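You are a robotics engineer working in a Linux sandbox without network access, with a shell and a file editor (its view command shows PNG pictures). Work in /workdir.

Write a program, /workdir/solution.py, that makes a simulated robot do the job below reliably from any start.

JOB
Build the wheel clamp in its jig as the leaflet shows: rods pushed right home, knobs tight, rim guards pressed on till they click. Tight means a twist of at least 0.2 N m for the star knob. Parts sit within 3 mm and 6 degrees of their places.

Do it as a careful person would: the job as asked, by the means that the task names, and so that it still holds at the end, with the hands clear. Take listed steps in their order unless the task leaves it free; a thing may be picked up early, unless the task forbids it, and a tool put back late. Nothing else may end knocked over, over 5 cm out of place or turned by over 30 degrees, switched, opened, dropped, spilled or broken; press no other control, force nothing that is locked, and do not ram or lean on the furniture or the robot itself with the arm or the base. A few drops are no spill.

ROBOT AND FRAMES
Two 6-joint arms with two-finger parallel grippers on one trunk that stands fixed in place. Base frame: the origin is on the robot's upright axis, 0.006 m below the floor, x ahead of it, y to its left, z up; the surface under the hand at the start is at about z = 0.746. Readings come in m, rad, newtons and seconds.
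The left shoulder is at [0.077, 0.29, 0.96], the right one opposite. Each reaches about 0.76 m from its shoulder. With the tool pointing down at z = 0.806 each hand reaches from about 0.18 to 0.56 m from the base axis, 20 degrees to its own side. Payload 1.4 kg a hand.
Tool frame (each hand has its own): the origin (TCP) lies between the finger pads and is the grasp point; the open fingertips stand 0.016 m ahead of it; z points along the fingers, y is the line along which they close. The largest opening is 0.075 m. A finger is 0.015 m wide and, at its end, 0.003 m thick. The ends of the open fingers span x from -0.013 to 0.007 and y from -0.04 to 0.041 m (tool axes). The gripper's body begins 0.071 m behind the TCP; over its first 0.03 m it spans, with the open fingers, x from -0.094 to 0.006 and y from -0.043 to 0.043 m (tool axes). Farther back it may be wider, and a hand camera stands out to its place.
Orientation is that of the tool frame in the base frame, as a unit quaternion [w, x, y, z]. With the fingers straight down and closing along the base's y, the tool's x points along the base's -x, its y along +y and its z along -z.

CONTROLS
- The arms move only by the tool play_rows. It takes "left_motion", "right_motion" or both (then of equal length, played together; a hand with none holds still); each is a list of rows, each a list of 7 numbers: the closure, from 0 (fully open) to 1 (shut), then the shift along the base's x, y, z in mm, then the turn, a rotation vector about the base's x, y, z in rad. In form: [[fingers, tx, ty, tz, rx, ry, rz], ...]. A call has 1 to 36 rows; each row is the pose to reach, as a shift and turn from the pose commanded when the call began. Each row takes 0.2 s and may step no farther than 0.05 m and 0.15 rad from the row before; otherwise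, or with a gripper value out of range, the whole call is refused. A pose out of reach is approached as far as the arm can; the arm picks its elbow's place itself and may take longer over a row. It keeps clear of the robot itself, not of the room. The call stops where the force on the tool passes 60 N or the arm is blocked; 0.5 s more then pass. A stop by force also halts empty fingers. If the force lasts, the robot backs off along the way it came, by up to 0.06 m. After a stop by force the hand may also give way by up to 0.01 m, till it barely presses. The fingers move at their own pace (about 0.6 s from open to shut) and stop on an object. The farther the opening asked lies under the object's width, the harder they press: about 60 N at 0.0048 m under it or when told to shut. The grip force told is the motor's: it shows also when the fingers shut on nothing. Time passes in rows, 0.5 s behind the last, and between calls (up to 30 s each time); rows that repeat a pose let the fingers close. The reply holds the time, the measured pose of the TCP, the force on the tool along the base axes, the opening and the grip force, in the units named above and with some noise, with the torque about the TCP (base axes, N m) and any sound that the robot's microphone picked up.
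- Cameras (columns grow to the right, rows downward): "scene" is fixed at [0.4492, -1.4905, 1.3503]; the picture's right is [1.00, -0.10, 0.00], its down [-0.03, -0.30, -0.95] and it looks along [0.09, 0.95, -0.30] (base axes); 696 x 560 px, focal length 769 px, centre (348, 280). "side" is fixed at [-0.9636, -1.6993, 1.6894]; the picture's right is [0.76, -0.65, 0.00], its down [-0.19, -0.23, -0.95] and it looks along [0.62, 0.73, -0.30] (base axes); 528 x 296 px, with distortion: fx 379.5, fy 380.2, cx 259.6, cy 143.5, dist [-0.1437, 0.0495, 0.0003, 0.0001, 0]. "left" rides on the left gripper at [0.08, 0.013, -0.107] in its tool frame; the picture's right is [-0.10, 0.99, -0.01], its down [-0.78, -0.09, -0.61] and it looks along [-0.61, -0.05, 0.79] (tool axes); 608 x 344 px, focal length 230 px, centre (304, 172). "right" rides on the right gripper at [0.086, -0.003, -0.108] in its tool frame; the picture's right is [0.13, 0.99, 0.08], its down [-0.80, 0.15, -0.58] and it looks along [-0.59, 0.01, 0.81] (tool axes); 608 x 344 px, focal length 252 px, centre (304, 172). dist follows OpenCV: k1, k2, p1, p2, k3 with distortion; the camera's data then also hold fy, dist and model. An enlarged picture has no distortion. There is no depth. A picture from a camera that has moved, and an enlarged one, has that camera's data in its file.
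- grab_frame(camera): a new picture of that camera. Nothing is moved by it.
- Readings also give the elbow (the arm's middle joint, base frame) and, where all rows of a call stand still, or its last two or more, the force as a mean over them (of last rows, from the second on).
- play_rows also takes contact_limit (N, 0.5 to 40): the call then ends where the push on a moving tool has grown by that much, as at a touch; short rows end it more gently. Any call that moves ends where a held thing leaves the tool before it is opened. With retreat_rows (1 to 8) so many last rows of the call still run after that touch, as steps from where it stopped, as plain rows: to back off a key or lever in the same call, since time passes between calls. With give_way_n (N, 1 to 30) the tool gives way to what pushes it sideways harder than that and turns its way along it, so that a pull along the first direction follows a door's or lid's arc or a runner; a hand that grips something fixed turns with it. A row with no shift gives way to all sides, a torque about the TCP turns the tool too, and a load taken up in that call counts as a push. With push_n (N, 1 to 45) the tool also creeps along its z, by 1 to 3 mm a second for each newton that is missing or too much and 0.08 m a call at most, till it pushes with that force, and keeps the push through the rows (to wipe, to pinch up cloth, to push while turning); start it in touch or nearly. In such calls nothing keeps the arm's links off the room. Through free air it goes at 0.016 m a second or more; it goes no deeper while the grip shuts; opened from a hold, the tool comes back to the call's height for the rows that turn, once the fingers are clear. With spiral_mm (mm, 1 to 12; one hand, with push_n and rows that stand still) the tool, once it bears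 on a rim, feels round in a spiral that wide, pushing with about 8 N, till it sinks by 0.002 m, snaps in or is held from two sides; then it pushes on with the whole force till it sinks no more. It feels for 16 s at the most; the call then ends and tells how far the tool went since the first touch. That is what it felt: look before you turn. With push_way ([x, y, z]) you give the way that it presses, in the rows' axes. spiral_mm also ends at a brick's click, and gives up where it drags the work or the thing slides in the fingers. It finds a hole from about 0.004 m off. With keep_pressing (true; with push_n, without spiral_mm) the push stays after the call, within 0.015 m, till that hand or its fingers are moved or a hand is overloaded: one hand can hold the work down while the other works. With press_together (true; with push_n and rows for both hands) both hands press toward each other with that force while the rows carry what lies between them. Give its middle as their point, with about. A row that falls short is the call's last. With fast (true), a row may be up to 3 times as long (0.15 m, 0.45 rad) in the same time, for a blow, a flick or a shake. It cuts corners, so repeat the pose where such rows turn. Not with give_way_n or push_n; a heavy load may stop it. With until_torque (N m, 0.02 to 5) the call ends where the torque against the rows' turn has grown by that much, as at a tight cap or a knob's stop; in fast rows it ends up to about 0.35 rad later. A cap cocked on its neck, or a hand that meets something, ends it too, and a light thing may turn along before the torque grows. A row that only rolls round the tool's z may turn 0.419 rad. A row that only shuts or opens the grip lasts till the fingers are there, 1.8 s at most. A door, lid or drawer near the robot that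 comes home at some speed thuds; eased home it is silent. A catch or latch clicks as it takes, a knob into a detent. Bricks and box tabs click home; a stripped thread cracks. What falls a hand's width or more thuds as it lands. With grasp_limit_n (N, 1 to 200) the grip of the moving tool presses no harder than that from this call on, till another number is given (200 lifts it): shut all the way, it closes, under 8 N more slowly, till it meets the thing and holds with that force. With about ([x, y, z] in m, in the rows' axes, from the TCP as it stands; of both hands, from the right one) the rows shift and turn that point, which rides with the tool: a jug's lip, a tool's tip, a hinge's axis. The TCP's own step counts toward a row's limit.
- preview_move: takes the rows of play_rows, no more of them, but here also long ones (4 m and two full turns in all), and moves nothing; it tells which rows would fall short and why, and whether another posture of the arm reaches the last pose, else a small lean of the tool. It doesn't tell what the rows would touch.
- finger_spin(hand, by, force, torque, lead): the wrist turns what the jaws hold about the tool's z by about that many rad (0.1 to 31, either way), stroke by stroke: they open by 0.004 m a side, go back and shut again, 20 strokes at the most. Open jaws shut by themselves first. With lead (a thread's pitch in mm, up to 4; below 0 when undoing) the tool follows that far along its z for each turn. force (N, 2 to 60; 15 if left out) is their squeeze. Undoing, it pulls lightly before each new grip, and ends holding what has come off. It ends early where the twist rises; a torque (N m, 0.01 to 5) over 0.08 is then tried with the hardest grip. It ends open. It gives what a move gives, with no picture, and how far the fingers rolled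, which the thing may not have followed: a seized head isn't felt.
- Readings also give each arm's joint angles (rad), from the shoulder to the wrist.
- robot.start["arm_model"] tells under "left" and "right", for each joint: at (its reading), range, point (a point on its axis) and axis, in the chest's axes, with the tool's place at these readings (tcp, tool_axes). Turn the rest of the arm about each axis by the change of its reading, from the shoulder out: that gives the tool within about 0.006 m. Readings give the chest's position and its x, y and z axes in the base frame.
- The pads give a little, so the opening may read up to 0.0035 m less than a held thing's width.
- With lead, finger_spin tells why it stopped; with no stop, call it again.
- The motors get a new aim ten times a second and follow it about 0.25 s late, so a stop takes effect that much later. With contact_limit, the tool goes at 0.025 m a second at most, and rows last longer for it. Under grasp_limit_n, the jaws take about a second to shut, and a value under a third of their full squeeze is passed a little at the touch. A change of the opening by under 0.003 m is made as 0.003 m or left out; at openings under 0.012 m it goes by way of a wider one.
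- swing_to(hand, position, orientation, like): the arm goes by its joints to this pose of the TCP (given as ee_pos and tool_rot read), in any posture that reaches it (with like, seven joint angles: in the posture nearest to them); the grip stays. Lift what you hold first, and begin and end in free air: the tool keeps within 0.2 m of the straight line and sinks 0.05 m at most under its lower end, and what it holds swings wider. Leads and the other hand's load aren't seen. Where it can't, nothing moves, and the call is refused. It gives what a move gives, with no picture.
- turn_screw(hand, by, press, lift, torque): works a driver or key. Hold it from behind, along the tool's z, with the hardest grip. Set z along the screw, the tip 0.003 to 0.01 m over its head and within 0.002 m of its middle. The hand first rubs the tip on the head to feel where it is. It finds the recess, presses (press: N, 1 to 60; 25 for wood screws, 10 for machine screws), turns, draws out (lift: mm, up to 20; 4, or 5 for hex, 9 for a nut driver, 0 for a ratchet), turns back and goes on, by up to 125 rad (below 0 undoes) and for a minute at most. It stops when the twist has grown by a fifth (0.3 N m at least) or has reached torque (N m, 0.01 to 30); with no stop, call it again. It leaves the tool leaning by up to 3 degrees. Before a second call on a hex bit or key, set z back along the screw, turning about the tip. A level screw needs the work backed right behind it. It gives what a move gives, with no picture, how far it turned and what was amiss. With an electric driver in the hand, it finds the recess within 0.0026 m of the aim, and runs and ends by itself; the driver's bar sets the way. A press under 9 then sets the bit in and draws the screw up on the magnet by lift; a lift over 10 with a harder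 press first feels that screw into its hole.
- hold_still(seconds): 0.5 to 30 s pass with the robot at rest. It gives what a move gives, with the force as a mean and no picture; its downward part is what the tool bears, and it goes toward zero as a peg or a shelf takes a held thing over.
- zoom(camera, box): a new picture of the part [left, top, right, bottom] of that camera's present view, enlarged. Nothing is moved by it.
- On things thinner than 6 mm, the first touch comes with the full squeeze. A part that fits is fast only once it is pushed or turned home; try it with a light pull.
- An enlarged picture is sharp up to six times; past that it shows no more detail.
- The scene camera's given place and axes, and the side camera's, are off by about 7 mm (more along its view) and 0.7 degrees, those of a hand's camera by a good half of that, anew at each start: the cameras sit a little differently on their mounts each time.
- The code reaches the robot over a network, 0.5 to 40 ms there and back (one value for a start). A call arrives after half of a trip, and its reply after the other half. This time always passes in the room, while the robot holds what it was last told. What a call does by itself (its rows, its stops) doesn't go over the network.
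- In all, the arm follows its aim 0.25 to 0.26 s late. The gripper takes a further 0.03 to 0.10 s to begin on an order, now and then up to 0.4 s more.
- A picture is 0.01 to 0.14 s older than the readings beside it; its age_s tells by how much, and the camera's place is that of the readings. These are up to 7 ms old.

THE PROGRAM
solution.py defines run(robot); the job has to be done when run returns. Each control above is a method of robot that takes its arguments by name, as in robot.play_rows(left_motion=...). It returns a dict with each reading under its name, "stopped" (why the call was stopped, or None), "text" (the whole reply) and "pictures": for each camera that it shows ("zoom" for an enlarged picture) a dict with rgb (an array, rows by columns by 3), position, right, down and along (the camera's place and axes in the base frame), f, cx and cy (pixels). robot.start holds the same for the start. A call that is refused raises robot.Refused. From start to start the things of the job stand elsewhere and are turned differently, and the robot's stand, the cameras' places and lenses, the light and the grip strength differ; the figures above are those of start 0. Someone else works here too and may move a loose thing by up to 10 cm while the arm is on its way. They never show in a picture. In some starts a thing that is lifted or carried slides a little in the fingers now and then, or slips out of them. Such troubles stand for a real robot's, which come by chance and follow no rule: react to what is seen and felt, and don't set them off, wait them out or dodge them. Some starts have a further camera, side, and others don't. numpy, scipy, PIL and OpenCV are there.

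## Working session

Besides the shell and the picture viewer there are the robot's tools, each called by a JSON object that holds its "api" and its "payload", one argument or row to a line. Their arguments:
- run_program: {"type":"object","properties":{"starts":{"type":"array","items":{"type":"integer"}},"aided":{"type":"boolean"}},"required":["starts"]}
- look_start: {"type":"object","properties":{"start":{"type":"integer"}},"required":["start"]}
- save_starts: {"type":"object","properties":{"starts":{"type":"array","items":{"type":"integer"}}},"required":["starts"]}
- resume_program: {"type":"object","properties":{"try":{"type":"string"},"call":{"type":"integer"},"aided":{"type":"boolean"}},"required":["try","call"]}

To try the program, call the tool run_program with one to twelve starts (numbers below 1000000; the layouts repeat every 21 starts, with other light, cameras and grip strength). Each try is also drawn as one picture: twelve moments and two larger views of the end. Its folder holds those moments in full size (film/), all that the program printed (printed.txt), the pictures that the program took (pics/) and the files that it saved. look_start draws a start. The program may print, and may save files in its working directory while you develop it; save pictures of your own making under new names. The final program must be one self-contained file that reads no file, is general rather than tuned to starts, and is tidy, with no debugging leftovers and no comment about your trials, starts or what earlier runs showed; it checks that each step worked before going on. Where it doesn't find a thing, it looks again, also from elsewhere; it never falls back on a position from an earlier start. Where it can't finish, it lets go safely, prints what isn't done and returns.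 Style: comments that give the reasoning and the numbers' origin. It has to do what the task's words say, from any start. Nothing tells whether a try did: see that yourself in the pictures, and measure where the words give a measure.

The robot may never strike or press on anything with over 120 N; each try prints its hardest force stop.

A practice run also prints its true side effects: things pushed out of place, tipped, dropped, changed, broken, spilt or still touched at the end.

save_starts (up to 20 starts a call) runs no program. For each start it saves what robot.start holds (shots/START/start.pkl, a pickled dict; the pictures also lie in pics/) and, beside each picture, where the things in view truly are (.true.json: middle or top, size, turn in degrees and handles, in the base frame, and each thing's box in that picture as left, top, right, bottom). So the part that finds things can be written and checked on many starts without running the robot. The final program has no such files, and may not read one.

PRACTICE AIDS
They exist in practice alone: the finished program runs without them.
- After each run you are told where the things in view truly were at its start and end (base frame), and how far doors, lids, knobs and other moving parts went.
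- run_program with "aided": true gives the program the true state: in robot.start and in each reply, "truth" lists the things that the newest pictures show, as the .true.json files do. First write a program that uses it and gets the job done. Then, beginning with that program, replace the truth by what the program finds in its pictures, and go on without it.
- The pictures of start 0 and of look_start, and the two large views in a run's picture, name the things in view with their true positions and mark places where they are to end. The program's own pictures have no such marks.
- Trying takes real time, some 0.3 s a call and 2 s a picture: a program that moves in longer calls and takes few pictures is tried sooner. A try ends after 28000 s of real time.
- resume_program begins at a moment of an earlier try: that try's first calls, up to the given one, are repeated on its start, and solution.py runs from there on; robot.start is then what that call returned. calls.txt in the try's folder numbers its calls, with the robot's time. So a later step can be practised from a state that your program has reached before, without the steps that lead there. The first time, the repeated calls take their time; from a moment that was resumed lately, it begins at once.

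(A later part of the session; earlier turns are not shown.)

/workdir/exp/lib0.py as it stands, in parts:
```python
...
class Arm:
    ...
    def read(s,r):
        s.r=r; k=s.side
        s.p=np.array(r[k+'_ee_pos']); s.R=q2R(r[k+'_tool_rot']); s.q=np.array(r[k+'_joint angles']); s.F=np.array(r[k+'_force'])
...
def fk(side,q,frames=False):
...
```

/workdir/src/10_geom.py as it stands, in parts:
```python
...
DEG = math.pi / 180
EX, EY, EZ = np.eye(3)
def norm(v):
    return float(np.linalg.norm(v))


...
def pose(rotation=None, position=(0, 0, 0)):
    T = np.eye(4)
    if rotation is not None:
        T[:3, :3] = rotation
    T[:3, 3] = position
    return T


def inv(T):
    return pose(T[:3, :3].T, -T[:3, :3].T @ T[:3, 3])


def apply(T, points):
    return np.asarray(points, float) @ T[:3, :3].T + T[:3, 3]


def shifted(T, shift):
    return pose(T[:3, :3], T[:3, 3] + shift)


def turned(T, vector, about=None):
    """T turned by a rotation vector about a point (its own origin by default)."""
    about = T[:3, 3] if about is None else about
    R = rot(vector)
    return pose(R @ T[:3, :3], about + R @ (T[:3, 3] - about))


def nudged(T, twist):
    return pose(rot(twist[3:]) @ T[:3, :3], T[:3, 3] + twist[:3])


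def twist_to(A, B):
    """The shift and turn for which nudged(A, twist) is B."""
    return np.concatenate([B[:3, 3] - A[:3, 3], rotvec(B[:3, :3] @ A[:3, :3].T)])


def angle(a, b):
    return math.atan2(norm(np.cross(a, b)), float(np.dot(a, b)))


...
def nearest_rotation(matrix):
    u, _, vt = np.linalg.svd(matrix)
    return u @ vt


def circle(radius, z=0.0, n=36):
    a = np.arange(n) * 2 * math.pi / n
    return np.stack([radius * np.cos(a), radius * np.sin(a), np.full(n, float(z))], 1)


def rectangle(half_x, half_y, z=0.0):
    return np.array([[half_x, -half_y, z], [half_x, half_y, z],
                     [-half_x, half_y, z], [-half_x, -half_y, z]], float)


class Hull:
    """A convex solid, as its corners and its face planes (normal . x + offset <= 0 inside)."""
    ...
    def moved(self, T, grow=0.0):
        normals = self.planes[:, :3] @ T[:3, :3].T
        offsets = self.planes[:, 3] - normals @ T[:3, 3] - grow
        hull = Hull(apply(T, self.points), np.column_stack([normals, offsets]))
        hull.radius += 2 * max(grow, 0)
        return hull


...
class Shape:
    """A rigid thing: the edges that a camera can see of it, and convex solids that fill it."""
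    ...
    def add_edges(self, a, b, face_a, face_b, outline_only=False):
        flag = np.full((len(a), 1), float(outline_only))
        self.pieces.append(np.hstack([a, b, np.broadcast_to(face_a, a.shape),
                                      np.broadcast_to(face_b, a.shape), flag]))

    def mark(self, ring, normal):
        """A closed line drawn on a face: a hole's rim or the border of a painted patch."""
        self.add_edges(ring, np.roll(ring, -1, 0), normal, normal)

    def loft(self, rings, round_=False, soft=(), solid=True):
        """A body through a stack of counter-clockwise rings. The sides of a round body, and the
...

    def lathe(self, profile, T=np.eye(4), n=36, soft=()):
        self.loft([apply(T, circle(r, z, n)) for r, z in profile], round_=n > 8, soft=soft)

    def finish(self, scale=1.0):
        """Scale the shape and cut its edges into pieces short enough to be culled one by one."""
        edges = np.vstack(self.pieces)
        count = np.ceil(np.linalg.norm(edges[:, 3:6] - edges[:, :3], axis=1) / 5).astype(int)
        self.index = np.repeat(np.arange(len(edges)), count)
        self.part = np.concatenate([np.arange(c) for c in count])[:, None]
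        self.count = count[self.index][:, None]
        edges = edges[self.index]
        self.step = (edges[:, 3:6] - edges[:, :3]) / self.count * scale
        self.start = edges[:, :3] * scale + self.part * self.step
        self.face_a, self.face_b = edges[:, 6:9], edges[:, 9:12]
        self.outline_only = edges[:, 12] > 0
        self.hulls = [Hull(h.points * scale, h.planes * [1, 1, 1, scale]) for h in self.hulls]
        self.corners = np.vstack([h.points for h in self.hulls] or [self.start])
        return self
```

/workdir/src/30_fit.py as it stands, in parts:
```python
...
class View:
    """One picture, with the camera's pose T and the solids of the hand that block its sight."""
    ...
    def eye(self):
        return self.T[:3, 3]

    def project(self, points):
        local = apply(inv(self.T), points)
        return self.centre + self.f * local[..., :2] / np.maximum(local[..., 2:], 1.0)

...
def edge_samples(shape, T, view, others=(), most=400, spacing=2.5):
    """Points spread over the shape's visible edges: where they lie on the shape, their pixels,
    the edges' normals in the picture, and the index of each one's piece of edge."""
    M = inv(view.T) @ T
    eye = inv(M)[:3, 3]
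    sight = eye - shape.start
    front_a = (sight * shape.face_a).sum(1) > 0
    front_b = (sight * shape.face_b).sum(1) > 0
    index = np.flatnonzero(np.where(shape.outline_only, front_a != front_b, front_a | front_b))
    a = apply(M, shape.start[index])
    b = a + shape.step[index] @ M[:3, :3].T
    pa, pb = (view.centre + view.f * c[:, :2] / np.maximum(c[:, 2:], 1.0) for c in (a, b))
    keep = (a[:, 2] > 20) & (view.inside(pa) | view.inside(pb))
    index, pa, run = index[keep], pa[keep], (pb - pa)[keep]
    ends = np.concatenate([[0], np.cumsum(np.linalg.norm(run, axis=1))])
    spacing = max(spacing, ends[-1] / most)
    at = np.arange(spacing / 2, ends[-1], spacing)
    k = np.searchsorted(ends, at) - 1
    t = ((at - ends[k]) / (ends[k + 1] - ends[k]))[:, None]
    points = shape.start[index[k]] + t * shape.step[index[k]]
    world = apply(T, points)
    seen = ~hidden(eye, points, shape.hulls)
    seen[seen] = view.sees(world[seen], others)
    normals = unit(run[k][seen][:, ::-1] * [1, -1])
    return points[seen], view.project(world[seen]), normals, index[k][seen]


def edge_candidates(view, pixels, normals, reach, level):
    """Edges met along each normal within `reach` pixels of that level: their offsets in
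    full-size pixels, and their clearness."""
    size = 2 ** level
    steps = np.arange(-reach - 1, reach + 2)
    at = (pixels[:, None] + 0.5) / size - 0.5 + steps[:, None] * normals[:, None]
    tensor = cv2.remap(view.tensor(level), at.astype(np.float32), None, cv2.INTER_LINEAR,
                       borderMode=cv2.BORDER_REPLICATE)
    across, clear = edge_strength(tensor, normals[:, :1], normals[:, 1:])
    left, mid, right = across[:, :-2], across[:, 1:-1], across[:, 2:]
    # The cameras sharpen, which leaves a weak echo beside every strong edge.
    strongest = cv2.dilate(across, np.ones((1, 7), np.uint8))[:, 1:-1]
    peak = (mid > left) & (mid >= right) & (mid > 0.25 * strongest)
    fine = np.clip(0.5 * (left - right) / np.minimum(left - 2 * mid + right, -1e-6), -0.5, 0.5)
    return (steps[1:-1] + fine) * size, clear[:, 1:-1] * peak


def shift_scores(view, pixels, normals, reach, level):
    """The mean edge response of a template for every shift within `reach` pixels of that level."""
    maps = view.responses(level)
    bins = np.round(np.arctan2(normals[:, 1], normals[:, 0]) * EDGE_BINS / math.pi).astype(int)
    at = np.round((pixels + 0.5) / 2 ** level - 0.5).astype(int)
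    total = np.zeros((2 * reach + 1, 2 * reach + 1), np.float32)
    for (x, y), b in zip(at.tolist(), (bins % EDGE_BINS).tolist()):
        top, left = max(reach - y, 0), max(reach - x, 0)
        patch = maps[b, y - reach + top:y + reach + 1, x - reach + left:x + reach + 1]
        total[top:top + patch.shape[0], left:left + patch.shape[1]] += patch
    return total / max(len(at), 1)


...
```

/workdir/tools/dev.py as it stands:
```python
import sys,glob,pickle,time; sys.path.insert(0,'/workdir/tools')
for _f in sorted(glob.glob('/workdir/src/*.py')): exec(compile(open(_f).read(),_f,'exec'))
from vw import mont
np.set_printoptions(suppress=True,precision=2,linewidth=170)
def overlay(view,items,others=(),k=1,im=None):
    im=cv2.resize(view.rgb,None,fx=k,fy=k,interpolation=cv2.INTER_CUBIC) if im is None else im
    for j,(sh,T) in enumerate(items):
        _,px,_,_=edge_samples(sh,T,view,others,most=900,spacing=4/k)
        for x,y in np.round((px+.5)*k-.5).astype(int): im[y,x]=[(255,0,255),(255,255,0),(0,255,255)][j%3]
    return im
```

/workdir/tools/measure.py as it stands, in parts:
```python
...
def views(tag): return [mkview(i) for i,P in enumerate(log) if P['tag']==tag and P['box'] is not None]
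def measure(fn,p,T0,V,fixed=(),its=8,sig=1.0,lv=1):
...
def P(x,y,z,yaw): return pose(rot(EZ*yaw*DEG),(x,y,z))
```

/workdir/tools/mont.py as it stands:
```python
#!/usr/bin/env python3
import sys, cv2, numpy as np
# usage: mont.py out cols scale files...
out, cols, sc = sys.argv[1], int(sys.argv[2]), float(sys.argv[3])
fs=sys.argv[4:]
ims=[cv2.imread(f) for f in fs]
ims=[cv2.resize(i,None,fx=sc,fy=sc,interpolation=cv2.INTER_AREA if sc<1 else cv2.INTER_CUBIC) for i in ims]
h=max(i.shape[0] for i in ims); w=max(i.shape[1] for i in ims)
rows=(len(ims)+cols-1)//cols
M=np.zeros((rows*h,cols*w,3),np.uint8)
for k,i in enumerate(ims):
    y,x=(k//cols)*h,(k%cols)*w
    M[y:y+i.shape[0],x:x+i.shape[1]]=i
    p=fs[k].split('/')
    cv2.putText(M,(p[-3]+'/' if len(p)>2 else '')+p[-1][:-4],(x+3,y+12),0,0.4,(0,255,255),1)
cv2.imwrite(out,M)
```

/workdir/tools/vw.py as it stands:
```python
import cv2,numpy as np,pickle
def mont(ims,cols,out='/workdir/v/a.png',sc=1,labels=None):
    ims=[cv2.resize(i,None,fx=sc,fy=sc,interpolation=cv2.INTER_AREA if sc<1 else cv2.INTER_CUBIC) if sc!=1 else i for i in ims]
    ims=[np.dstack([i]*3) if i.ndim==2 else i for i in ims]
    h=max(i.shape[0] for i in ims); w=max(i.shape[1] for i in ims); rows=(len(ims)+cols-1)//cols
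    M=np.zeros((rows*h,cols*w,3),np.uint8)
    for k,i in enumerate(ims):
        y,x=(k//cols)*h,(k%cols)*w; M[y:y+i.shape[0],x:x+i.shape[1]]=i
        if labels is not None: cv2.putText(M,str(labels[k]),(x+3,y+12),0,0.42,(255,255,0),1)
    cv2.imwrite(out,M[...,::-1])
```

```bash
cd /workdir && ls runs/002_start0/pics runs/004_start0/pics | head -80; cat > /tmp/a.py <<'E'
import sys; sys.path.insert(0,'/workdir/tools')
from vw import *
log=pickle.load(open('/workdir/runs/006_start0/log.pkl','rb'))
print([(i,P['tag'],P['box'] is not None) for i,P in enumerate(log)])
E
python3 /tmp/a.py; cat exp/e5.py; cat runs/008_start3/calls.txt | head -20
```

```text
runs/002_start0/pics:
000_left.json
000_left.png
000_right.json
000_right.png
000_scene.json
000_scene.png
000_side.json
000_side.png
001_zoom.json
001_zoom.png
002_zoom.json
002_zoom.png
003_zoom.json
003_zoom.png
004_zoom.json
004_zoom.png
005_zoom.json
005_zoom.png
006_zoom.json
006_zoom.png
007_zoom.json
007_zoom.png
008_zoom.json
008_zoom.png
009_zoom.json
009_zoom.png
010_zoom.json
010_zoom.png
011_zoom.json
011_zoom.png

runs/004_start0/pics:
000_left.json
000_left.png
000_right.json
000_right.png
000_scene.json
000_scene.png
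000_side.json
000_side.png
003_right.json
003_right.png
004_right.json
004_right.png
007_right.json
007_right.png
008_zoom.json
008_zoom.png
010_right.json
010_right.png
011_zoom.json
011_zoom.png
[(0, 'jig', False), (1, 'jig', True), (2, 'jig', True), (3, 'jig', True), (4, 'jig', True), (5, 'jig', False), (6, 'jig', True), (7, 'jig', True), (8, 'jig', True), (9, 'jig', True), (10, 'jig', False), (11, 'jig', True), (12, 'jig', True), (13, 'jig', True), (14, 'jig', True), (15, 'jig', False), (16, 'jig', True), (17, 'jig', True), (18, 'jig', True), (19, 'jig', True), (20, 'claw', False), (21, 'claw', True), (22, 'claw', False), (23, 'claw', True), (24, 'claw', False), (25, 'claw', True), (26, 'claw', False), (27, 'claw', True), (28, 'knob', False), (29, 'knob', True), (30, 'knob', False), (31, 'knob', True), (32, 'knob', False), (33, 'knob', True), (34, 'knob', False), (35, 'knob', True), (36, 'guard', False), (37, 'guard', True), (38, 'guard', False), (39, 'guard', True), (40, 'guard', False), (41, 'guard', True), (42, 'guard', False), (43, 'guard', True), (44, 'rod', False), (45, 'rod', True), (46, 'rod', False), (47, 'rod', True), (48, 'rod', False), (49, 'rod', True), (50, 'rod', False), (51, 'rod', True), (52, 'holder', False), (53, 'holder', True), (54, 'holder', False), (55, 'holder', True), (56, 'holder', False), (57, 'holder', True), (58, 'holder', False), (59, 'holder', True), (60, 'rack', False), (61, 'rack', True), (62, 'rack', False), (63, 'rack', True), (64, 'rack', False), (65, 'rack', True), (66, 'rack', False), (67, 'rack', True), (68, 'own', False), (69, 'own', False), (70, 'own', False), (71, 'own', False), (72, 'own', False), (73, 'jig', False), (74, 'jig', True), (75, 'jig', True), (76, 'jig', True), (77, 'jig', True), (78, 'jig', False), (79, 'jig', True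), (80, 'jig', True), (81, 'jig', True), (82, 'jig', True), (83, 'jig', False), (84, 'jig', True), (85, 'jig', True), (86, 'jig', True), (87, 'jig', True), (88, 'jig', False), (89, 'jig', True), (90, 'jig', True), (91, 'jig', True), (92, 'jig', True), (93, 'end', False), (94, 'end', True), (95, 'end', False), (96, 'end', True), (97, 'end', False), (98, 'end', True), (99, 'end', False), (100, 'end', True), (101, 'end', False), (102, 'end', True), (103, 'end', False), (104, 'end', True), (105, 'carriage', False), (106, 'carriage', True), (107, 'carriage', False), (108, 'carriage', True), (109, 'carriage', False), (110, 'carriage', True), (111, 'carriage', False), (112, 'carriage', True), (113, 'carriage', False), (114, 'carriage', True), (115, 'carriage', False), (116, 'carriage', True), (117, 'slider', False), (118, 'slider', True), (119, 'slider', False), (120, 'slider', True), (121, 'slider', False), (122, 'slider', True), (123, 'slider', False), (124, 'slider', True), (125, 'slider', False), (126, 'slider', True), (127, 'slider', False), (128, 'slider', True), (129, 'hand', False), (130, 'hand', True), (131, 'hand', False), (132, 'hand', True), (133, 'hand', False), (134, 'hand', True), (135, 'hand', False), (136, 'hand', True), (137, 'hand', False), (138, 'hand', True)]
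def run(robot):
    rng=np.random.default_rng(0)
    a=Arm(robot,'right'); D=[]
    a.go([0.56,-0.3,0.87],ori(-10,25),g=0.5); q0=ik('right',a.cp,a.cR)
    amp=np.array([0.016,0.02,0.03,0.03,0.03,0.03]); per=np.array([23,29,19,17,21,25])
    for k in range(110):
        q=q0+amp*(2*np.abs(2*((k/per+0.25)%1)-1)-1)
        p,R=fk('right',q); r=a.go(p,R,step=0.04 if k<60 else 0.003); D.append((q,ik('right',a.p,a.R),a.q,a.F,r['right_ft_torque']))
    pickle.dump(D,open('log.pkl','wb'))
    print('\n'*3000)
1 2.6 s play_rows
2 3.3 s play_rows
3 4.0 s play_rows
4 4.8 s play_rows
5 5.5 s play_rows
6 6.2 s play_rows
7 7.0 s play_rows
8 7.7 s play_rows
9 8.5 s play_rows
10 9.2 s play_rows
11 9.9 s play_rows
12 10.7 s play_rows
13 11.4 s play_rows
14 12.2 s play_rows
15 12.9 s play_rows
16 13.6 s play_rows
17 14.4 s play_rows
18 15.1 s play_rows
19 15.8 s play_rows
20 16.6 s play_rows
```

```bash
cd /workdir && python3 tools/mont.py v/a.png 3 0.8 runs/004_start0/pics/00[3-9]*.png runs/004_start0/pics/01*.png
```

```text
(no output)
```

View /workdir/v/a.png

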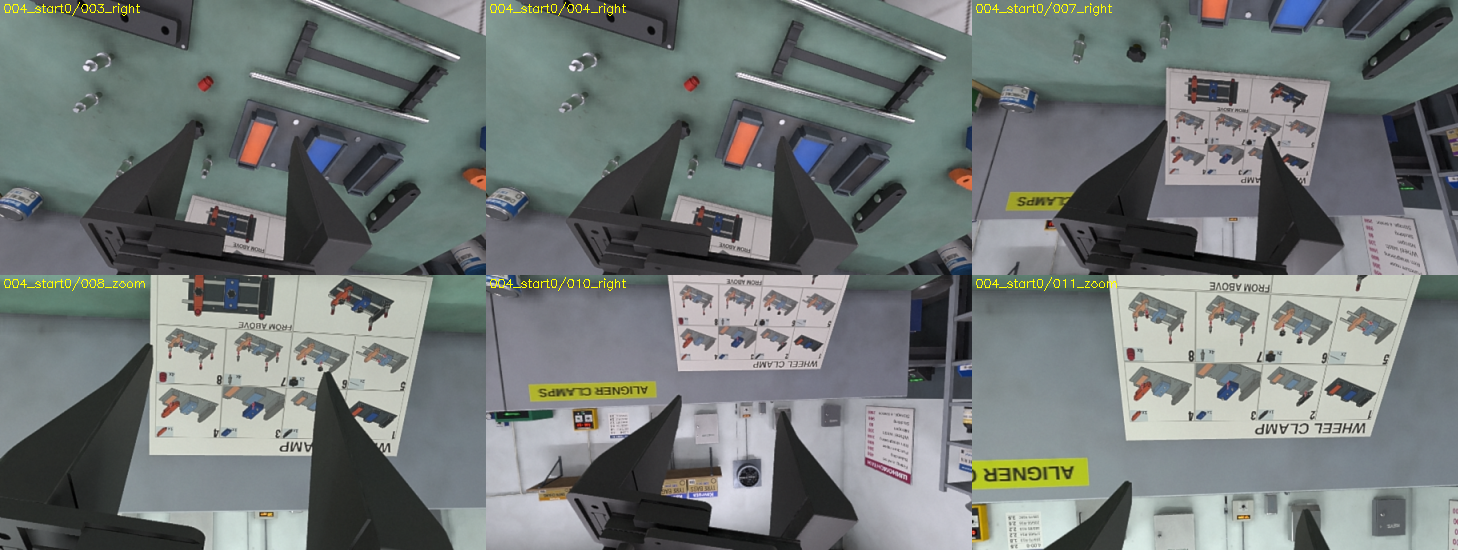

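```bash
cd /workdir/tools && cat > /tmp/a.py <<'E'
import sys; sys.path.insert(0,'/workdir/tools')
from measure import *
H=dict(px=45,py=104,pz=7.6,bw=15,bl=94,bx=20,bz=31,hr=5.2,pitch=52)
p,im1,_=measure(holder_p,H,P(421,-300,746,4.7),views('holder'),fixed=('pz',),its=10,lv=2,sig=2)
R=dict(sw=7,sz=4,y=101,w=6.3,l=39,h=13.5,x1=14,x2=31,t=1.6,top=19)
p,im2,_=measure(rack_p,R,P(371,67,746,4.7),views('rack'),its=10,lv=2,sig=2)
mont(im1+im2,3,sc=0.8)
E
python3 /tmp/a.py
```

```text
holder_p score 0.75 px=46.78, py=109.59, pz=7.60, bw=15.45, bl=97.66, bx=21.42, bz=28.94, hr=5.45, pitch=54.90, 
 at [ 415.81 -302.86  734.16] [-0.29 -0.01  4.8 ] sd [6.38 3.94 2.01 0.33 0.49 0.06]
rack_p score 0.61 sw=7.63, sz=0.02, y=100.93, w=7.13, l=50.12, h=12.53, x1=14.26, x2=42.40, t=0.00, top=12.61, 
 at [375.09  63.69 746.77] [-0.57  0.34  4.71] sd [2.77 3.06 2.59 0.69 0.59 0.27]
```

View /workdir/v/a.png

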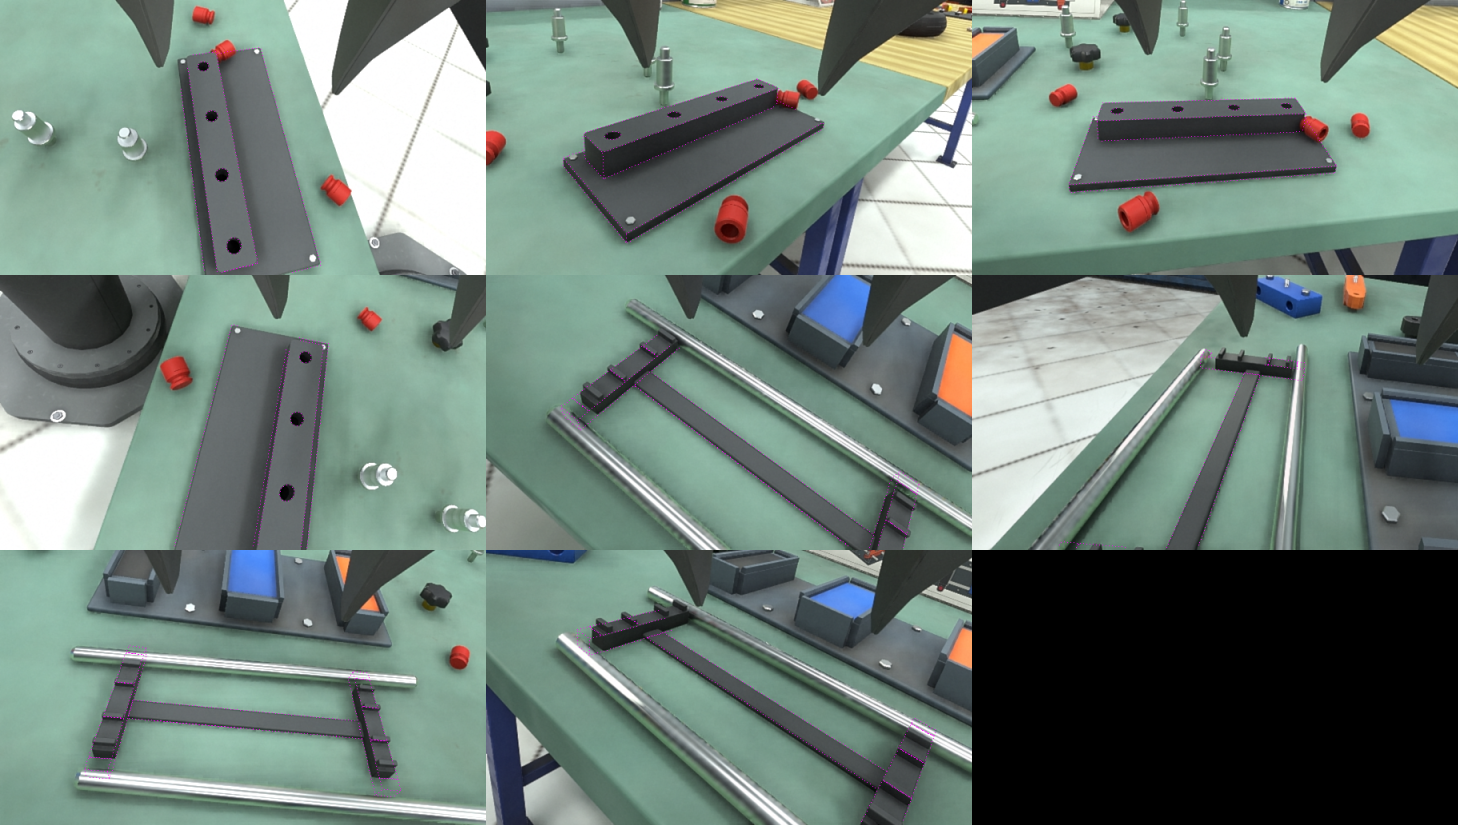

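```bash
cd /workdir/tools && cat > /tmp/a.py <<'E'
import sys; sys.path.insert(0,'/workdir/tools')
from measure import *
H=dict(px=44.3,py=103.7,pz=7.4,bw=14.6,bl=92.4,bx=20.3,bz=27.4,hr=5.15,pitch=52.3)
p,im1,_=measure(holder_p,H,P(421,-302,746,4.7),views('holder'),fixed=('pitch',),its=10,lv=1,sig=2)
R=dict(sw=7.3,sz=3,y=101,w=7,l=38,h=13,x1=14,x2=33,t=1.6,top=18.5)
p,im2,_=measure(rack_p,R,P(372,65,746,4.7),views('rack'),its=10,lv=0,sig=1,fixed=('t',))
mont(im2,2,sc=1.2)
E
python3 /tmp/a.py
```

```text
holder_p score 0.79 px=44.72, py=104.47, pz=6.23, bw=14.73, bl=93.00, bx=20.62, bz=26.58, hr=5.20, pitch=52.30, 
 at [ 409.98 -300.17  747.29] [-0.27 -0.07  4.82] sd [0.24 0.24 0.86 0.19 0.3  0.05]
rack_p score 0.68 sw=6.87, sz=3.35, y=101.60, w=7.19, l=36.77, h=12.18, x1=13.91, x2=32.18, t=1.60, top=17.36, 
 at [374.85  62.79 747.01] [-0.38 -0.01  4.69] sd [2.33 2.85 2.34 0.41 0.36 0.1 ]
```

View /workdir/v/a.png

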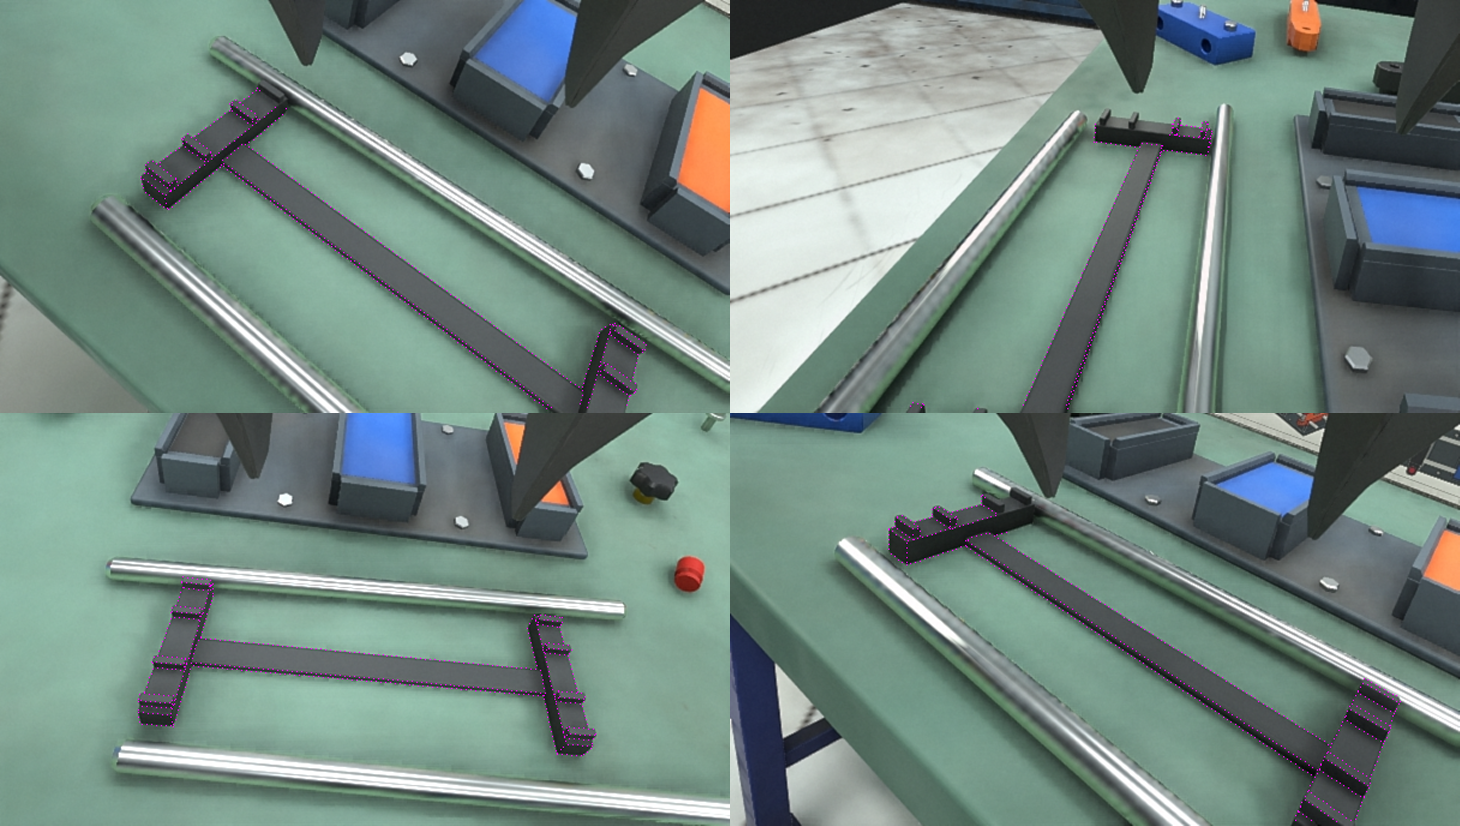

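```bash
cd /workdir && python3 - <<'E'
import re
s=open('src/10_geom.py').read()
s=s.replace('''def angle(a, b):''','''def lever(arm):
    """The matrix that turns a twist about a point into the same twist about point + arm."""
    matrix = np.eye(6)
    matrix[:3, 3:] = np.cross(np.eye(3), arm).T
    return matrix


def spin(axis, angles):
    """Poses turned about the x, y or z axis (0, 1, 2), one for each angle."""
    angles = np.asarray(angles, float)
    T = np.tile(np.eye(4), angles.shape + (1, 1))
    i, j = (axis + 1) % 3, (axis + 2) % 3
    T[..., i, i] = T[..., j, j] = np.cos(angles)
    T[..., j, i], T[..., i, j] = np.sin(angles), -np.sin(angles)
    return T


def at(x=0.0, y=0.0, z=0.0):
    return pose(None, (x, y, z))


def angle(a, b):''')
s=s.replace('''def shifted(T, shift):
    return pose(T[:3, :3], T[:3, 3] + shift)''','''def shifted(T, shift):
    return pose(None, shift) @ T''')
s=s.replace('''        self.corners = np.vstack([h.points for h in self.hulls] or [self.start])
''','''        self.corners = np.vstack([h.points for h in self.hulls] or [self.start])
        self.bounds = np.array([self.corners.min(0), self.corners.max(0)])
        self.boxes = np.array([(h.points.min(0), h.points.max(0)) for h in self.hulls])
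''')
s=s.replace('''    def lathe(self,''','''    def block(self, half_x, half_y, bottom, top, x=0.0, y=0.0):
        self.loft([rectangle(half_x, half_y, z) + [x, y, 0] for z in (bottom, top)])

    def lathe(self,''')
open('src/10_geom.py','w').write(s)
s=open('src/30_fit.py').read()
s=re.sub(r'\bat = ','places = ',s); s=s.replace('(ends, at)','(ends, places)').replace('((at - ends','((places - ends').replace('at.astype','places.astype').replace('at.tolist','places.tolist').replace('len(at)','len(places)')
open('src/30_fit.py','w').write(s)
E
grep -n "places" src/30_fit.py
cat > src/20_shapes.py <<'E'


# ---------------------------------------------------------------------------------------------
# The things of the job. Their dimensions are measured from enlarged pictures of the kit. Kits
# differ in size by some percent as a whole; that factor is found when the jig is measured.
# ---------------------------------------------------------------------------------------------

# Jig frame: on the table under the blue pocket, x along the pockets, y towards the black one.
POCKET_Y = {'end bracket': 121.96, 'head carriage': 0.0, 'sliding bracket': -121.76}
HALF_WIDTH = {'end bracket': 16.65, 'head carriage': 25.1, 'sliding bracket': 16.65}
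PLATE_TOP, POCKET_FLOOR, POCKET_TOP = 7.72, 31.74, 37.98
# Bracket frame: the middle of its underside, with the jig's axes when it is seated.
BRACKET_TOP, BORE_X, BORE_Z, EAR_HOLE_X, STUD_TOP = 29.0, 37.3, 15.2, 73.1, 42.5
# Round parts have z along their axis, from the end that goes on first; a rod from its middle.
ROD_RADIUS, ROD_HALF = 6.4, 158.0
CLAW_PIN, CLAW_SHOULDER, CLAW_LENGTH = 17.8, 49.8, 61.0
GUARD_RADIUS, GUARD_LENGTH = 8.83, 21.37
KNOB_HEIGHT = 28.4


def jig_shape():
    shape = Shape()
    # The plate's edges are rounded, so it only hides things and is not fitted.
    shape.hulls.append(Hull([rectangle(66, 157.6, z) for z in (0, PLATE_TOP - 0.3)]))
    for name, y in POCKET_Y.items():
        half, centre = HALF_WIDTH[name] + 0.52, y * EY
        shape.hulls.append(Hull([rectangle(52.94, half, z) + centre for z in (0, POCKET_FLOOR)]))
        shape.mark(rectangle(46.58, half - 0.35, POCKET_FLOOR + 0.43) + centre, EZ)
        walls = ((54.2, half - 0.13, PLATE_TOP), (half, 52.94, POCKET_FLOOR)) * 2
        for k, (inner, length, foot) in enumerate(walls):
            section = ((inner, foot), (inner + 6.26, PLATE_TOP), (inner + 6.26, POCKET_TOP),
                       (inner + 1.98, POCKET_TOP), (inner, POCKET_TOP - 2.77))
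            shape.loft([apply(at(y=y) @ spin(2, k * 90 * DEG), [(x, end, z) for x, z in section])
                        for end in (length, -length)])
    for x, y in itertools.product((-55.87, 55.87), (-63.81, 61.05)):
        shape.lathe([(5.43, PLATE_TOP), (5.43, 10.47), (5.08, 10.82)], at(x, y), n=6)
    return shape


def holder_shape():
    shape = Shape()
    shape.block(44.7, 104.5, 1.2, 7.4)
    shape.block(14.7, 93, 7.4, 27.8, x=20.6)
    for y in np.arange(-1.5, 2) * 52.3:
        shape.mark(circle(5.2, 27.8) + [20.6, y, 0], EZ)
    return shape


def rack_shape():
    shape = Shape()
    shape.block(6.9, 94.4, 0, 3.8)
    for y in (-101.6, 101.6):
        shape.block(36.8, 7.2, 0, 12.7, y=y)
        for x in (-32.2, -13.9, 13.9, 32.2):
            shape.block(1.6, 7.2, 12.7, 17.9, x, y)
    return shape


def bracket_shape(name):
    shape, half = Shape(), HALF_WIDTH[name]
    shape.block(53.55, half, 0, BRACKET_TOP)
    for side in (-1, 1):
        bore = at(side * BORE_X, 0, BORE_Z) @ spin(0, -90 * DEG)
        shape.mark(apply(bore, circle(7.0, -half)), -EY)
        if name == 'end bracket':
            shape.lathe([(8.36, half), (8.36, half + 2.66)], bore)
        else:
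            shape.mark(apply(bore, circle(7.0, half)), EY)
        if name == 'head carriage':
            shape.lathe([(5.7, BRACKET_TOP), (5.7, 36.5), (5.2, 37)], at(side * 42.05))
        else:
            ear = [(53.55, -15.7), (82.3, -12.05), (88.6, -5.6)]
            ear += [(x, -y) for x, y in ear[::-1]]
            shape.loft([[(side * x, side * y, z) for x, y in ear] for z in (9.4, BRACKET_TOP)])
            shape.mark(circle(4.95, BRACKET_TOP) + side * EAR_HOLE_X * EX, EZ)
    if name != 'end bracket':
        shape.lathe([(3.1, BRACKET_TOP), (3.1, STUD_TOP - 0.5), (2.6, STUD_TOP)], n=24)
    return shape


def rod_shape():
    shape = Shape()
    shape.lathe([(4.3, -ROD_HALF), (ROD_RADIUS, 3.5 - ROD_HALF),
                 (ROD_RADIUS, ROD_HALF - 3.5), (4.3, ROD_HALF)])
    return shape


def claw_shape():
    shape = Shape()
    shape.lathe([(3.8, 0), (4.55, 1), (4.55, CLAW_PIN), (9.95, CLAW_PIN), (9.95, 22.1),
                 (9.55, 22.5), (7.81, 22.5), (7.81, 49.4), (7.4, CLAW_SHOULDER),
                 (4.69, CLAW_SHOULDER), (4.69, 59.4), (3.85, CLAW_LENGTH)])
    return shape


def guard_shape():
    shape = Shape()
    shape.lathe([(8.43, 0), (GUARD_RADIUS, 0.4), (GUARD_RADIUS, 13.84), (6.57, 15.73),
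                 (6.57, 17.57), (8.36, 19.37), (7.45, GUARD_LENGTH)], soft=(1,))
    shape.mark(circle(5.3), -EZ)
    return shape


def knob_shape():
    shape = Shape()
    shape.lathe([(8.26, 0.4), (8.26, 15.25)])
    star = 16.72 + 1.85 * np.cos(6 * np.arange(72) * 5 * DEG)
    levels = ((1, 15.25), (1, 25.5), (0.856, KNOB_HEIGHT))
    shape.loft([circle(k * star, z, 72) for k, z in levels], round_=True, soft=(1,), solid=False)
    shape.hulls.append(Hull([circle(k * 14.5, z, 12) for k, z in levels]))
    for lobes in spin(2, np.arange(3) * 60 * DEG):
        shape.hulls.append(Hull([apply(lobes, rectangle(17, 2.8, z)) for z in (15.25, 25.5)]))
    return shape


def finger_edges(gap):
    """The edges of the hand's own fingers that its camera sees, in the tool frame."""
    shape = Shape()
    wires = ([(7.0, 2.91, 15), (7.19, 7.61, -11.93), (7.45, 22.16, -47.3), (7.49, 23.65, -52)],
             [(-3.55, 0.03, 15.5), (-17.37, 0.08, 0), (-40, 1.67, -24.98)],
             [(5.5, 0.24, 16), (-2.55, 0.24, 16)], [(7, 0.3, 15.35), (7, 2.6, 15.35)])
    for wire, side in itertools.product(wires, (-1, 1)):
        points = (np.array(wire) + gap / 2 * EY) * [1, side, 1]
        shape.add_edges(points[:-1], points[1:], EX, EX)
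    return shape.finish()


# A finger is a wedge. At each z of the tool: the x of its thin far edge, and its thickness at
# the straight edge (x = 7) that faces the camera.
FINGER_Z, FINGER_FAR, FINGER_THICK = (-52, -16, 0, 16), (-90, -40, -20, -3.5), (24, 9.3, 5.6, 2.9)


def finger_hulls(gap):
    """Solids round the fingers and the palm: what the camera cannot see past."""
    sections = np.array([[(7.3, 0, z), (7.3, thick, z), (far, 0, z), (far, 3, z)]
                         for z, far, thick in zip(FINGER_Z, FINGER_FAR, FINGER_THICK)])
    hulls = [Hull((sections[k:k + 2] + gap / 2 * EY) * [1, side, 1])
             for k in range(3) for side in (-1, 1)]
    return hulls + [Hull([rectangle(54, 64, z) - 41 * EX for z in (-90, -52)])]


def hand_balls(gap, lens):
    """Balls (x, y, z, radius) that cover the fingers, the gripper's body and its camera."""
    balls = []
    for z in (15, 11, 6, 0, -7, -15, -25, -37, -50):
        radius = 1 + 0.08 * (15 - z)
        far, thick = np.interp(z, FINGER_Z, FINGER_FAR), np.interp(z, FINGER_Z, FINGER_THICK)
        inner, outer = gap / 2 + radius, gap / 2 + thick - radius / 2
        spots = [(6.5, inner), *np.linspace((6.5, outer), (far + 0.5, inner + 1), 3 + (z < 5))]
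        balls += [(x, side * y, z, radius) for x, y in spots for side in (-1, 1)]
    for y in np.linspace(-1, 1, 5) * max(40, gap / 2 + 16):
        balls += [(x, y, z, 13) for x, z in ((-86, -64), (-55, -70), (-25, -70), (4, -64), (6, -90))]
    balls += [(lens[0], lens[1], lens[2], 17), (lens[0] + 15, lens[1], lens[2] - 20, 26),
              (50, 0, -130, 25), (-44, 0, -150, 60)]
    return np.array(balls)
E
cat > src/40_arm.py <<'E'


# ---------------------------------------------------------------------------------------------
# The arms. Link lengths and joint ranges are those of robot.start["arm_model"], put into a
# closed form: a turn about the upright, three pitch joints, a sideways joint and a roll.
# ---------------------------------------------------------------------------------------------

ARM_BASE = {'left': (60, 300, 960), 'right': (60, -300, 960)}
SHOULDER, UPPER_ARM, FOREARM, WRIST_LINK, ELBOW_BEND = 20, 264, 252.2, 73.8, 0.2398
TOOL = at(44, 0, 166.6)  # the tool frame, seen from the middle of the wrist
# The elbow is kept a little short of straight, where it could flip over.
JOINT_LOW = np.array([-1.9, -1.536, ELBOW_BEND + 0.15, -1.536, -1.536, -2.059])
JOINT_HIGH = np.array([1.9, 2.059, 3.054, 1.536, 1.536, 2.059])
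WIDEST_GAP = 75

# How an arm differs from its readings: joint offsets, sag of each joint per N m of its load,
# a twist of its base and a twist of the camera on its bracket. Usual values and their spreads.
OFFSETS, SAG, BASE_TWIST, CAMERA_TWIST = (slice(6 * k, 6 * k + 6) for k in range(4))
USUAL_ERRORS = np.r_[np.zeros(6), np.array([0, 0.04, 0.04, 0.5, 1.2, 0]) * DEG, np.zeros(12)]
ERROR_SPREAD = np.r_[np.array([2, 2, 2, 4, 4, 4, 0.01, 0.04, 0.04, 0.25, 0.5, 0.01]) * DEG,
                     20, 20, 20, np.full(3, 0.1 * DEG), 5, 5, 5, np.full(3, 0.4 * DEG)]


class Trouble(Exception):
    """A step did not work out."""


def links(q):
    """The frames of the six joints and of the tool, seen from the arm's base."""
    q = np.moveaxis(np.asarray(q, float), -1, 0)
    steps = (spin(2, q[0]), at(x=SHOULDER) @ spin(1, q[1]),
             at(z=UPPER_ARM) @ spin(1, q[2] - ELBOW_BEND), at(z=FOREARM) @ spin(1, q[3] + ELBOW_BEND),
             at(z=WRIST_LINK) @ spin(0, q[4]), spin(2, q[5]), TOOL)
    return list(itertools.accumulate(steps, np.matmul))


def joints_for(T):
    """Joint angles for tool poses seen from the arm's base; too far gives a straight elbow."""
    wrist = T @ inv(TOOL)
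    turn = np.arctan2(wrist[..., 1, 3], wrist[..., 0, 3])
    M = spin(2, -turn) @ wrist
    pitch = np.arctan2(M[..., 0, 2], M[..., 2, 2]) % (2 * math.pi)
    out = M[..., 0, 3] - SHOULDER - WRIST_LINK * np.sin(pitch)
    up = M[..., 2, 3] - WRIST_LINK * np.cos(pitch)
    bend = np.arccos(np.clip((out ** 2 + up ** 2 - UPPER_ARM ** 2 - FOREARM ** 2)
                             / (2 * UPPER_ARM * FOREARM), -1, 1))
    lift = np.arctan2(out, up) - np.arctan2(FOREARM * np.sin(bend), UPPER_ARM + FOREARM * np.cos(bend))
    return np.stack([turn, lift, bend + ELBOW_BEND, pitch - lift - bend - ELBOW_BEND,
                     -np.arcsin(np.clip(M[..., 1, 2], -1, 1)),
                     np.arctan2(M[..., 1, 0], M[..., 1, 1])], -1)


def joint_loads(q):
    """The torque (N m) of the arm's weight on each joint, from a rough mass (kg) for each link."""
    frames = links(q)
    points = [frame[..., :3, 3] for frame in frames]
    along = frames[6][..., :3, 2]
    centres = [(points[k] + points[k + 1]) / 2 for k in range(4)]
    centres += [points[4] + 20 * along, points[4] + 80 * along]
    weights = 9.8e-3 * np.array([0, 1.4, 1.0, 0.5, 0.4, 0.7])
    loads = []
    for j, axis in enumerate((2, 1, 1, 1, 0, 2)):
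        moment = sum(w * (c - points[j]) for w, c in zip(weights[j:], centres[j:]))
        loads.append((np.cross(moment, -EZ) * frames[j][..., :3, axis]).sum(-1))
    return np.stack(loads, -1)


def camera_pose(picture):
    axes = np.array([picture['right'], picture['down'], picture['along']]).T
    return pose(nearest_rotation(axes), 1000 * np.array(picture['position']))


def eased(count):
    """Fractions of a way for about `count` rows at full pace, with a soft start and end."""
    if count <= 1:
        return np.ones(1)
    paces = np.r_[0.35, 0.7, np.ones(math.ceil(max(count - 2, 0))), 0.65, 0.3]
    return np.cumsum(paces) / paces.sum()


class Arm:
    """One arm with its gripper and camera. `reading` and `aim` (the commanded pose) are in the
    robot's own terms; all other poses are true ones, with the arm's errors taken out."""

    def __init__(self, robot, side):
        self.robot, self.side = robot, side
        self.base = at(*ARM_BASE[side])
        self.errors = USUAL_ERRORS.copy()
        self.sounds = []
        self.take(robot.start)
        self.aim, self.opening = self.reading, self.gap
        self.wide = robot.start['pictures'][side]
        self.told_mount = inv(self.reading) @ camera_pose(self.wide)
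        self.load, self.hold = None, None  # the thing in the fingers, and its pose in the tool frame

    def take(self, reply):
        w, x, y, z = reply[self.side + '_tool_rot']
        self.reading = pose(Rotation.from_quat([x, y, z, w]).as_matrix(),
                            1000 * np.array(reply[self.side + '_ee_pos']))
        self.gap = 1000 * reply[self.side + '_finger_gap']
        self.force = np.array(reply[self.side + '_force'], float)
        self.torque = np.array(reply[self.side + '_ft_torque'], float)
        self.stopped = reply.get('stopped')
        self.sounds += [word for word in ('click', 'thud', 'crack') if word in reply.get('text', '')]

    @property
    def true_base(self):
        return nudged(self.base, self.errors[BASE_TWIST])

    @property
    def mount(self):
        return inv(nudged(np.eye(4), self.errors[CAMERA_TWIST])) @ self.told_mount

    @property
    def tool(self):
        return self.true_pose(self.reading)

    def true_pose(self, reading):
        q = joints_for(inv(self.base) @ reading)
        return self.true_base @ links(q + self.errors[OFFSETS] + self.errors[SAG] * joint_loads(q))[6]

    def joints(self, T):
        """The joint readings at which the tool truly stands at T, and how far (rad) the nearest
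        joint then is from its limit: below zero, T is out of reach."""
        true = joints_for(inv(self.true_base) @ T)
        q = true - self.errors[OFFSETS]
        q = q - self.errors[SAG] * joint_loads(q)
        slack = np.minimum(q - JOINT_LOW, JOINT_HIGH - q).min(-1)
        return q, np.minimum(slack, true[..., 2] - JOINT_LOW[2])

    def play(self, aims, **options):
        """Play one row for each aim. Calls are kept short, so no turn in them nears 180 degrees."""
        closure = float(np.clip(1 - self.opening / WIDEST_GAP, 0, 1))
        for first in range(0, len(aims), 30):
            part = aims[first:first + 30]
            rows = [[closure, *twist_to(self.aim, aim).tolist()] for aim in part]
            self.take(self.robot.play_rows(**{self.side + '_motion': rows}, **options))
            self.aim = self.reading if self.stopped else part[-1]
            if self.stopped:
                raise Trouble(f'the {self.side} arm was stopped: {self.stopped}')

    def follow(self, path):
        """Move through closely spaced joint readings, at 28 mm or 0.1 rad a row."""
        aims = self.base @ links(path)[6]
        steps = [twist_to(a, b) for a, b in zip(aims, aims[1:])]
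        rows = np.cumsum([0] + [max(norm(s[:3]) / 28, norm(s[3:]) / 0.1, 1e-6) for s in steps])
        path = np.column_stack([np.interp(eased(rows[-1]) * rows[-1], rows, q) for q in path.T])
        self.play(self.base @ links(path)[6])

    def shift(self, twist, pace=12.0, about=None):
        """Move the aim by a shift (3 numbers) or a twist (6), at `pace` mm a row."""
        twist = np.r_[twist, np.zeros(6 - len(twist))]
        count = max(norm(twist[:3]), 150 * norm(twist[3:])) / pace
        pivot = self.aim[:3, 3] + (0 if about is None else about - self.tool[:3, 3])
        self.play([shifted(turned(self.aim, t * twist[3:], pivot), t * twist[:3]) for t in eased(count)])

    def reading_for(self, T):
        q, slack = self.joints(T)
        if np.min(slack) < -0.04:
            raise Trouble(f'out of the {self.side} arm\'s reach')
        return self.base @ links(q)[6]

    def go(self, T, pace=12.0):
        """Aim straight at T. The soft joints then rest a few mm short of it."""
        self.shift(twist_to(self.aim, self.reading_for(T)), pace)

    def settle(self, T, within=0.6, rise=1.0, tries=6):
        """Correct the aim till the tool is at T: `within` mm sideways and `rise` mm in height."""
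        wanted = self.reading_for(T)
        for _ in range(tries):
            miss = twist_to(self.reading, wanted)
            if norm(miss[:2]) < within and abs(miss[2]) < rise and norm(miss[3:]) < 1.5 * within * DEG:
                return True
            self.shift(0.8 * miss)
        return False

    def set_gap(self, gap):
        self.opening = min(gap, WIDEST_GAP)
        self.play([self.aim] * 2)

    def view(self, picture=None, tool=None):
        """The view that a picture gives, or without one the view to expect from a tool pose."""
        lens = picture or self.wide
        if picture:
            self.reading = camera_pose(picture) @ inv(self.told_mount)
        blockers = [hull.moved(inv(self.mount), 1.2) for hull in finger_hulls(self.gap)]
        view = View(np.asarray(lens['rgb']), lens['f'], lens['cx'], lens['cy'],
                    (self.tool if tool is None else tool) @ self.mount, blockers)
        view.arm, view.reading = self, self.reading
        return view

    def look(self, points=None, margin=8.0):
        """Take a picture, enlarged so that it just holds the points with `margin` mm round them."""
        if points is None:
            return self.view(self.robot.grab_frame(camera=self.side)['pictures'][self.side])
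        wide = self.view()
        pixels = np.clip(wide.project(points) + 0.5, 0, wide.size)
        border = margin * wide.f / max(apply(inv(wide.T), points)[:, 2].mean(), 50)
        low, high = pixels.min(0) - border, pixels.max(0) + border
        size = wide.size * np.clip(((high - low) / wide.size).max(), 1 / 6, 1)
        corner = np.clip((low + high - size) / 2, 0, wide.size - size)
        reply = self.robot.zoom(camera=self.side, box=[*corner.tolist(), *(corner + size).tolist()])
        return self.view(reply['pictures']['zoom'])
E
cat > /tmp/a.py <<'E'
import sys; sys.path.insert(0,'/workdir/tools')
from dev import *
sys.path.insert(0,'/workdir/exp'); import lib0
st=pickle.load(open('/workdir/shots/0/start.pkl','rb'))
print(st.keys()); print(st['text'][:1500])
class R: start=st
for side in ('left','right'):
    a=Arm(R,side); q=joints_for(inv(a.base)@a.reading); print(q, st[side+'_joint angles'], twist_to(a.reading,a.base@links(q)[6]), joint_loads(q))
    print(twist_to(a.reading,a.reading_for(a.tool)),twist_to(a.reading,a.tool))
q=np.array([.3,.5,1.2,.6,.4,-.7]); p,Rr=lib0.fk('left',q); print(joints_for(inv(at(60,300,960))@pose(Rr,p*1e3)))
print(hand_balls(30,[80,0,-107]).shape)
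print(lever(EX)@[0,0,0,0,0,1])
E
python3 /tmp/a.py
```

```text
98:    places = np.arange(spacing / 2, ends[-1], spacing)
99:    k = np.searchsorted(ends, places) - 1
100:    t = ((places - ends[k]) / (ends[k + 1] - ends[k]))[:, None]
114:    places = (pixels[:, None] + 0.5) / size - 0.5 + steps[:, None] * normals[:, None]
115:    tensor = cv2.remap(view.tensor(level), places.astype(np.float32), None, cv2.INTER_LINEAR,
130:    places = np.round((pixels + 0.5) / 2 ** level - 0.5).astype(int)
132:    for (x, y), b in zip(places.tolist(), (bins % EDGE_BINS).tolist()):
136:    return total / max(len(places), 1)
199:    Returns (score, pose) for the best few places."""
dict_keys(['stopped', 'text', 'clock', 'left_ee_pos', 'left_tool_rot', 'left_force', 'left_ft_torque', 'left_finger_gap', 'left_finger_force', 'left_joint angles', 'left_elbow', 'right_ee_pos', 'right_tool_rot', 'right_force', 'right_ft_torque', 'right_finger_gap', 'right_finger_force', 'right_joint angles', 'right_elbow', 'chest position', 'chest axes', 'pictures', 'arm_model'])
clock: 0.0
left_ee_pos: [0.3085, 0.1269, 0.9753]
left_tool_rot: [0.0, 0.003, 1.0, -0.003]
left_force: [0.2, 0.0, 0.3]
left_ft_torque: [-0.01, 0.02, 0.0]
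left_finger_gap: 0.075
left_finger_force: 0.0
left_joint angles: [0.532, 0.257, 0.0, 1.555, 1.328, 1.566, 0.527]
left_elbow: [0.135, 0.2559, 1.215]
right_ee_pos: [0.3538, -0.2424, 0.975]
right_tool_rot: [0.001, -0.002, 1.0, 0.003]
right_force: [0.4, 0.4, 0.1]
right_ft_torque: [0.0, 0.01, -0.02]
right_finger_gap: 0.075
right_finger_force: 0.1
right_joint angles: [0.168, 0.267, 0.0, 1.539, 1.33, 1.566, 0.164]
right_elbow: [0.148, -0.2852, 1.2151]
chest position: [0.0, 0.0002, 0.96]
chest axes: [[1.0, -0.0004, 0.0], [0.0004, 1.0, 0.0], [0.0, 0.0, 1.0]]
[-0.53  0.26  1.55  1.33  0.01 -0.53] [0.532, 0.257, 0.0, 1.555, 1.328, 1.566, 0.527] [ 0.  0.  0. -0. -0.  0.] [ 0.    7.36  5.2   0.   -0.    0.  ]
[-0.03  0.02  0.01  0.    0.    0.  ] [-0.69  0.42 -2.22  0.    0.01 -0.  ]
[ 0.17  0.27  1.54  1.33 -0.01  0.16] [0.168, 0.267, 0.0, 1.539, 1.33, 1.566, 0.164] [ 0. -0.  0. -0.  0.  0.] [ 0.    7.45  5.19  0.    0.   -0.  ]
[-0.03 -0.01  0.01 -0.    0.   -0.  ] [-0.8  -0.15 -2.21 -0.    0.01  0.  ]
[ 0.3  0.5  1.2  0.6 -0.4  0.7]
(113, 4)
[0. 1. 0. 0. 0. 1.]
```

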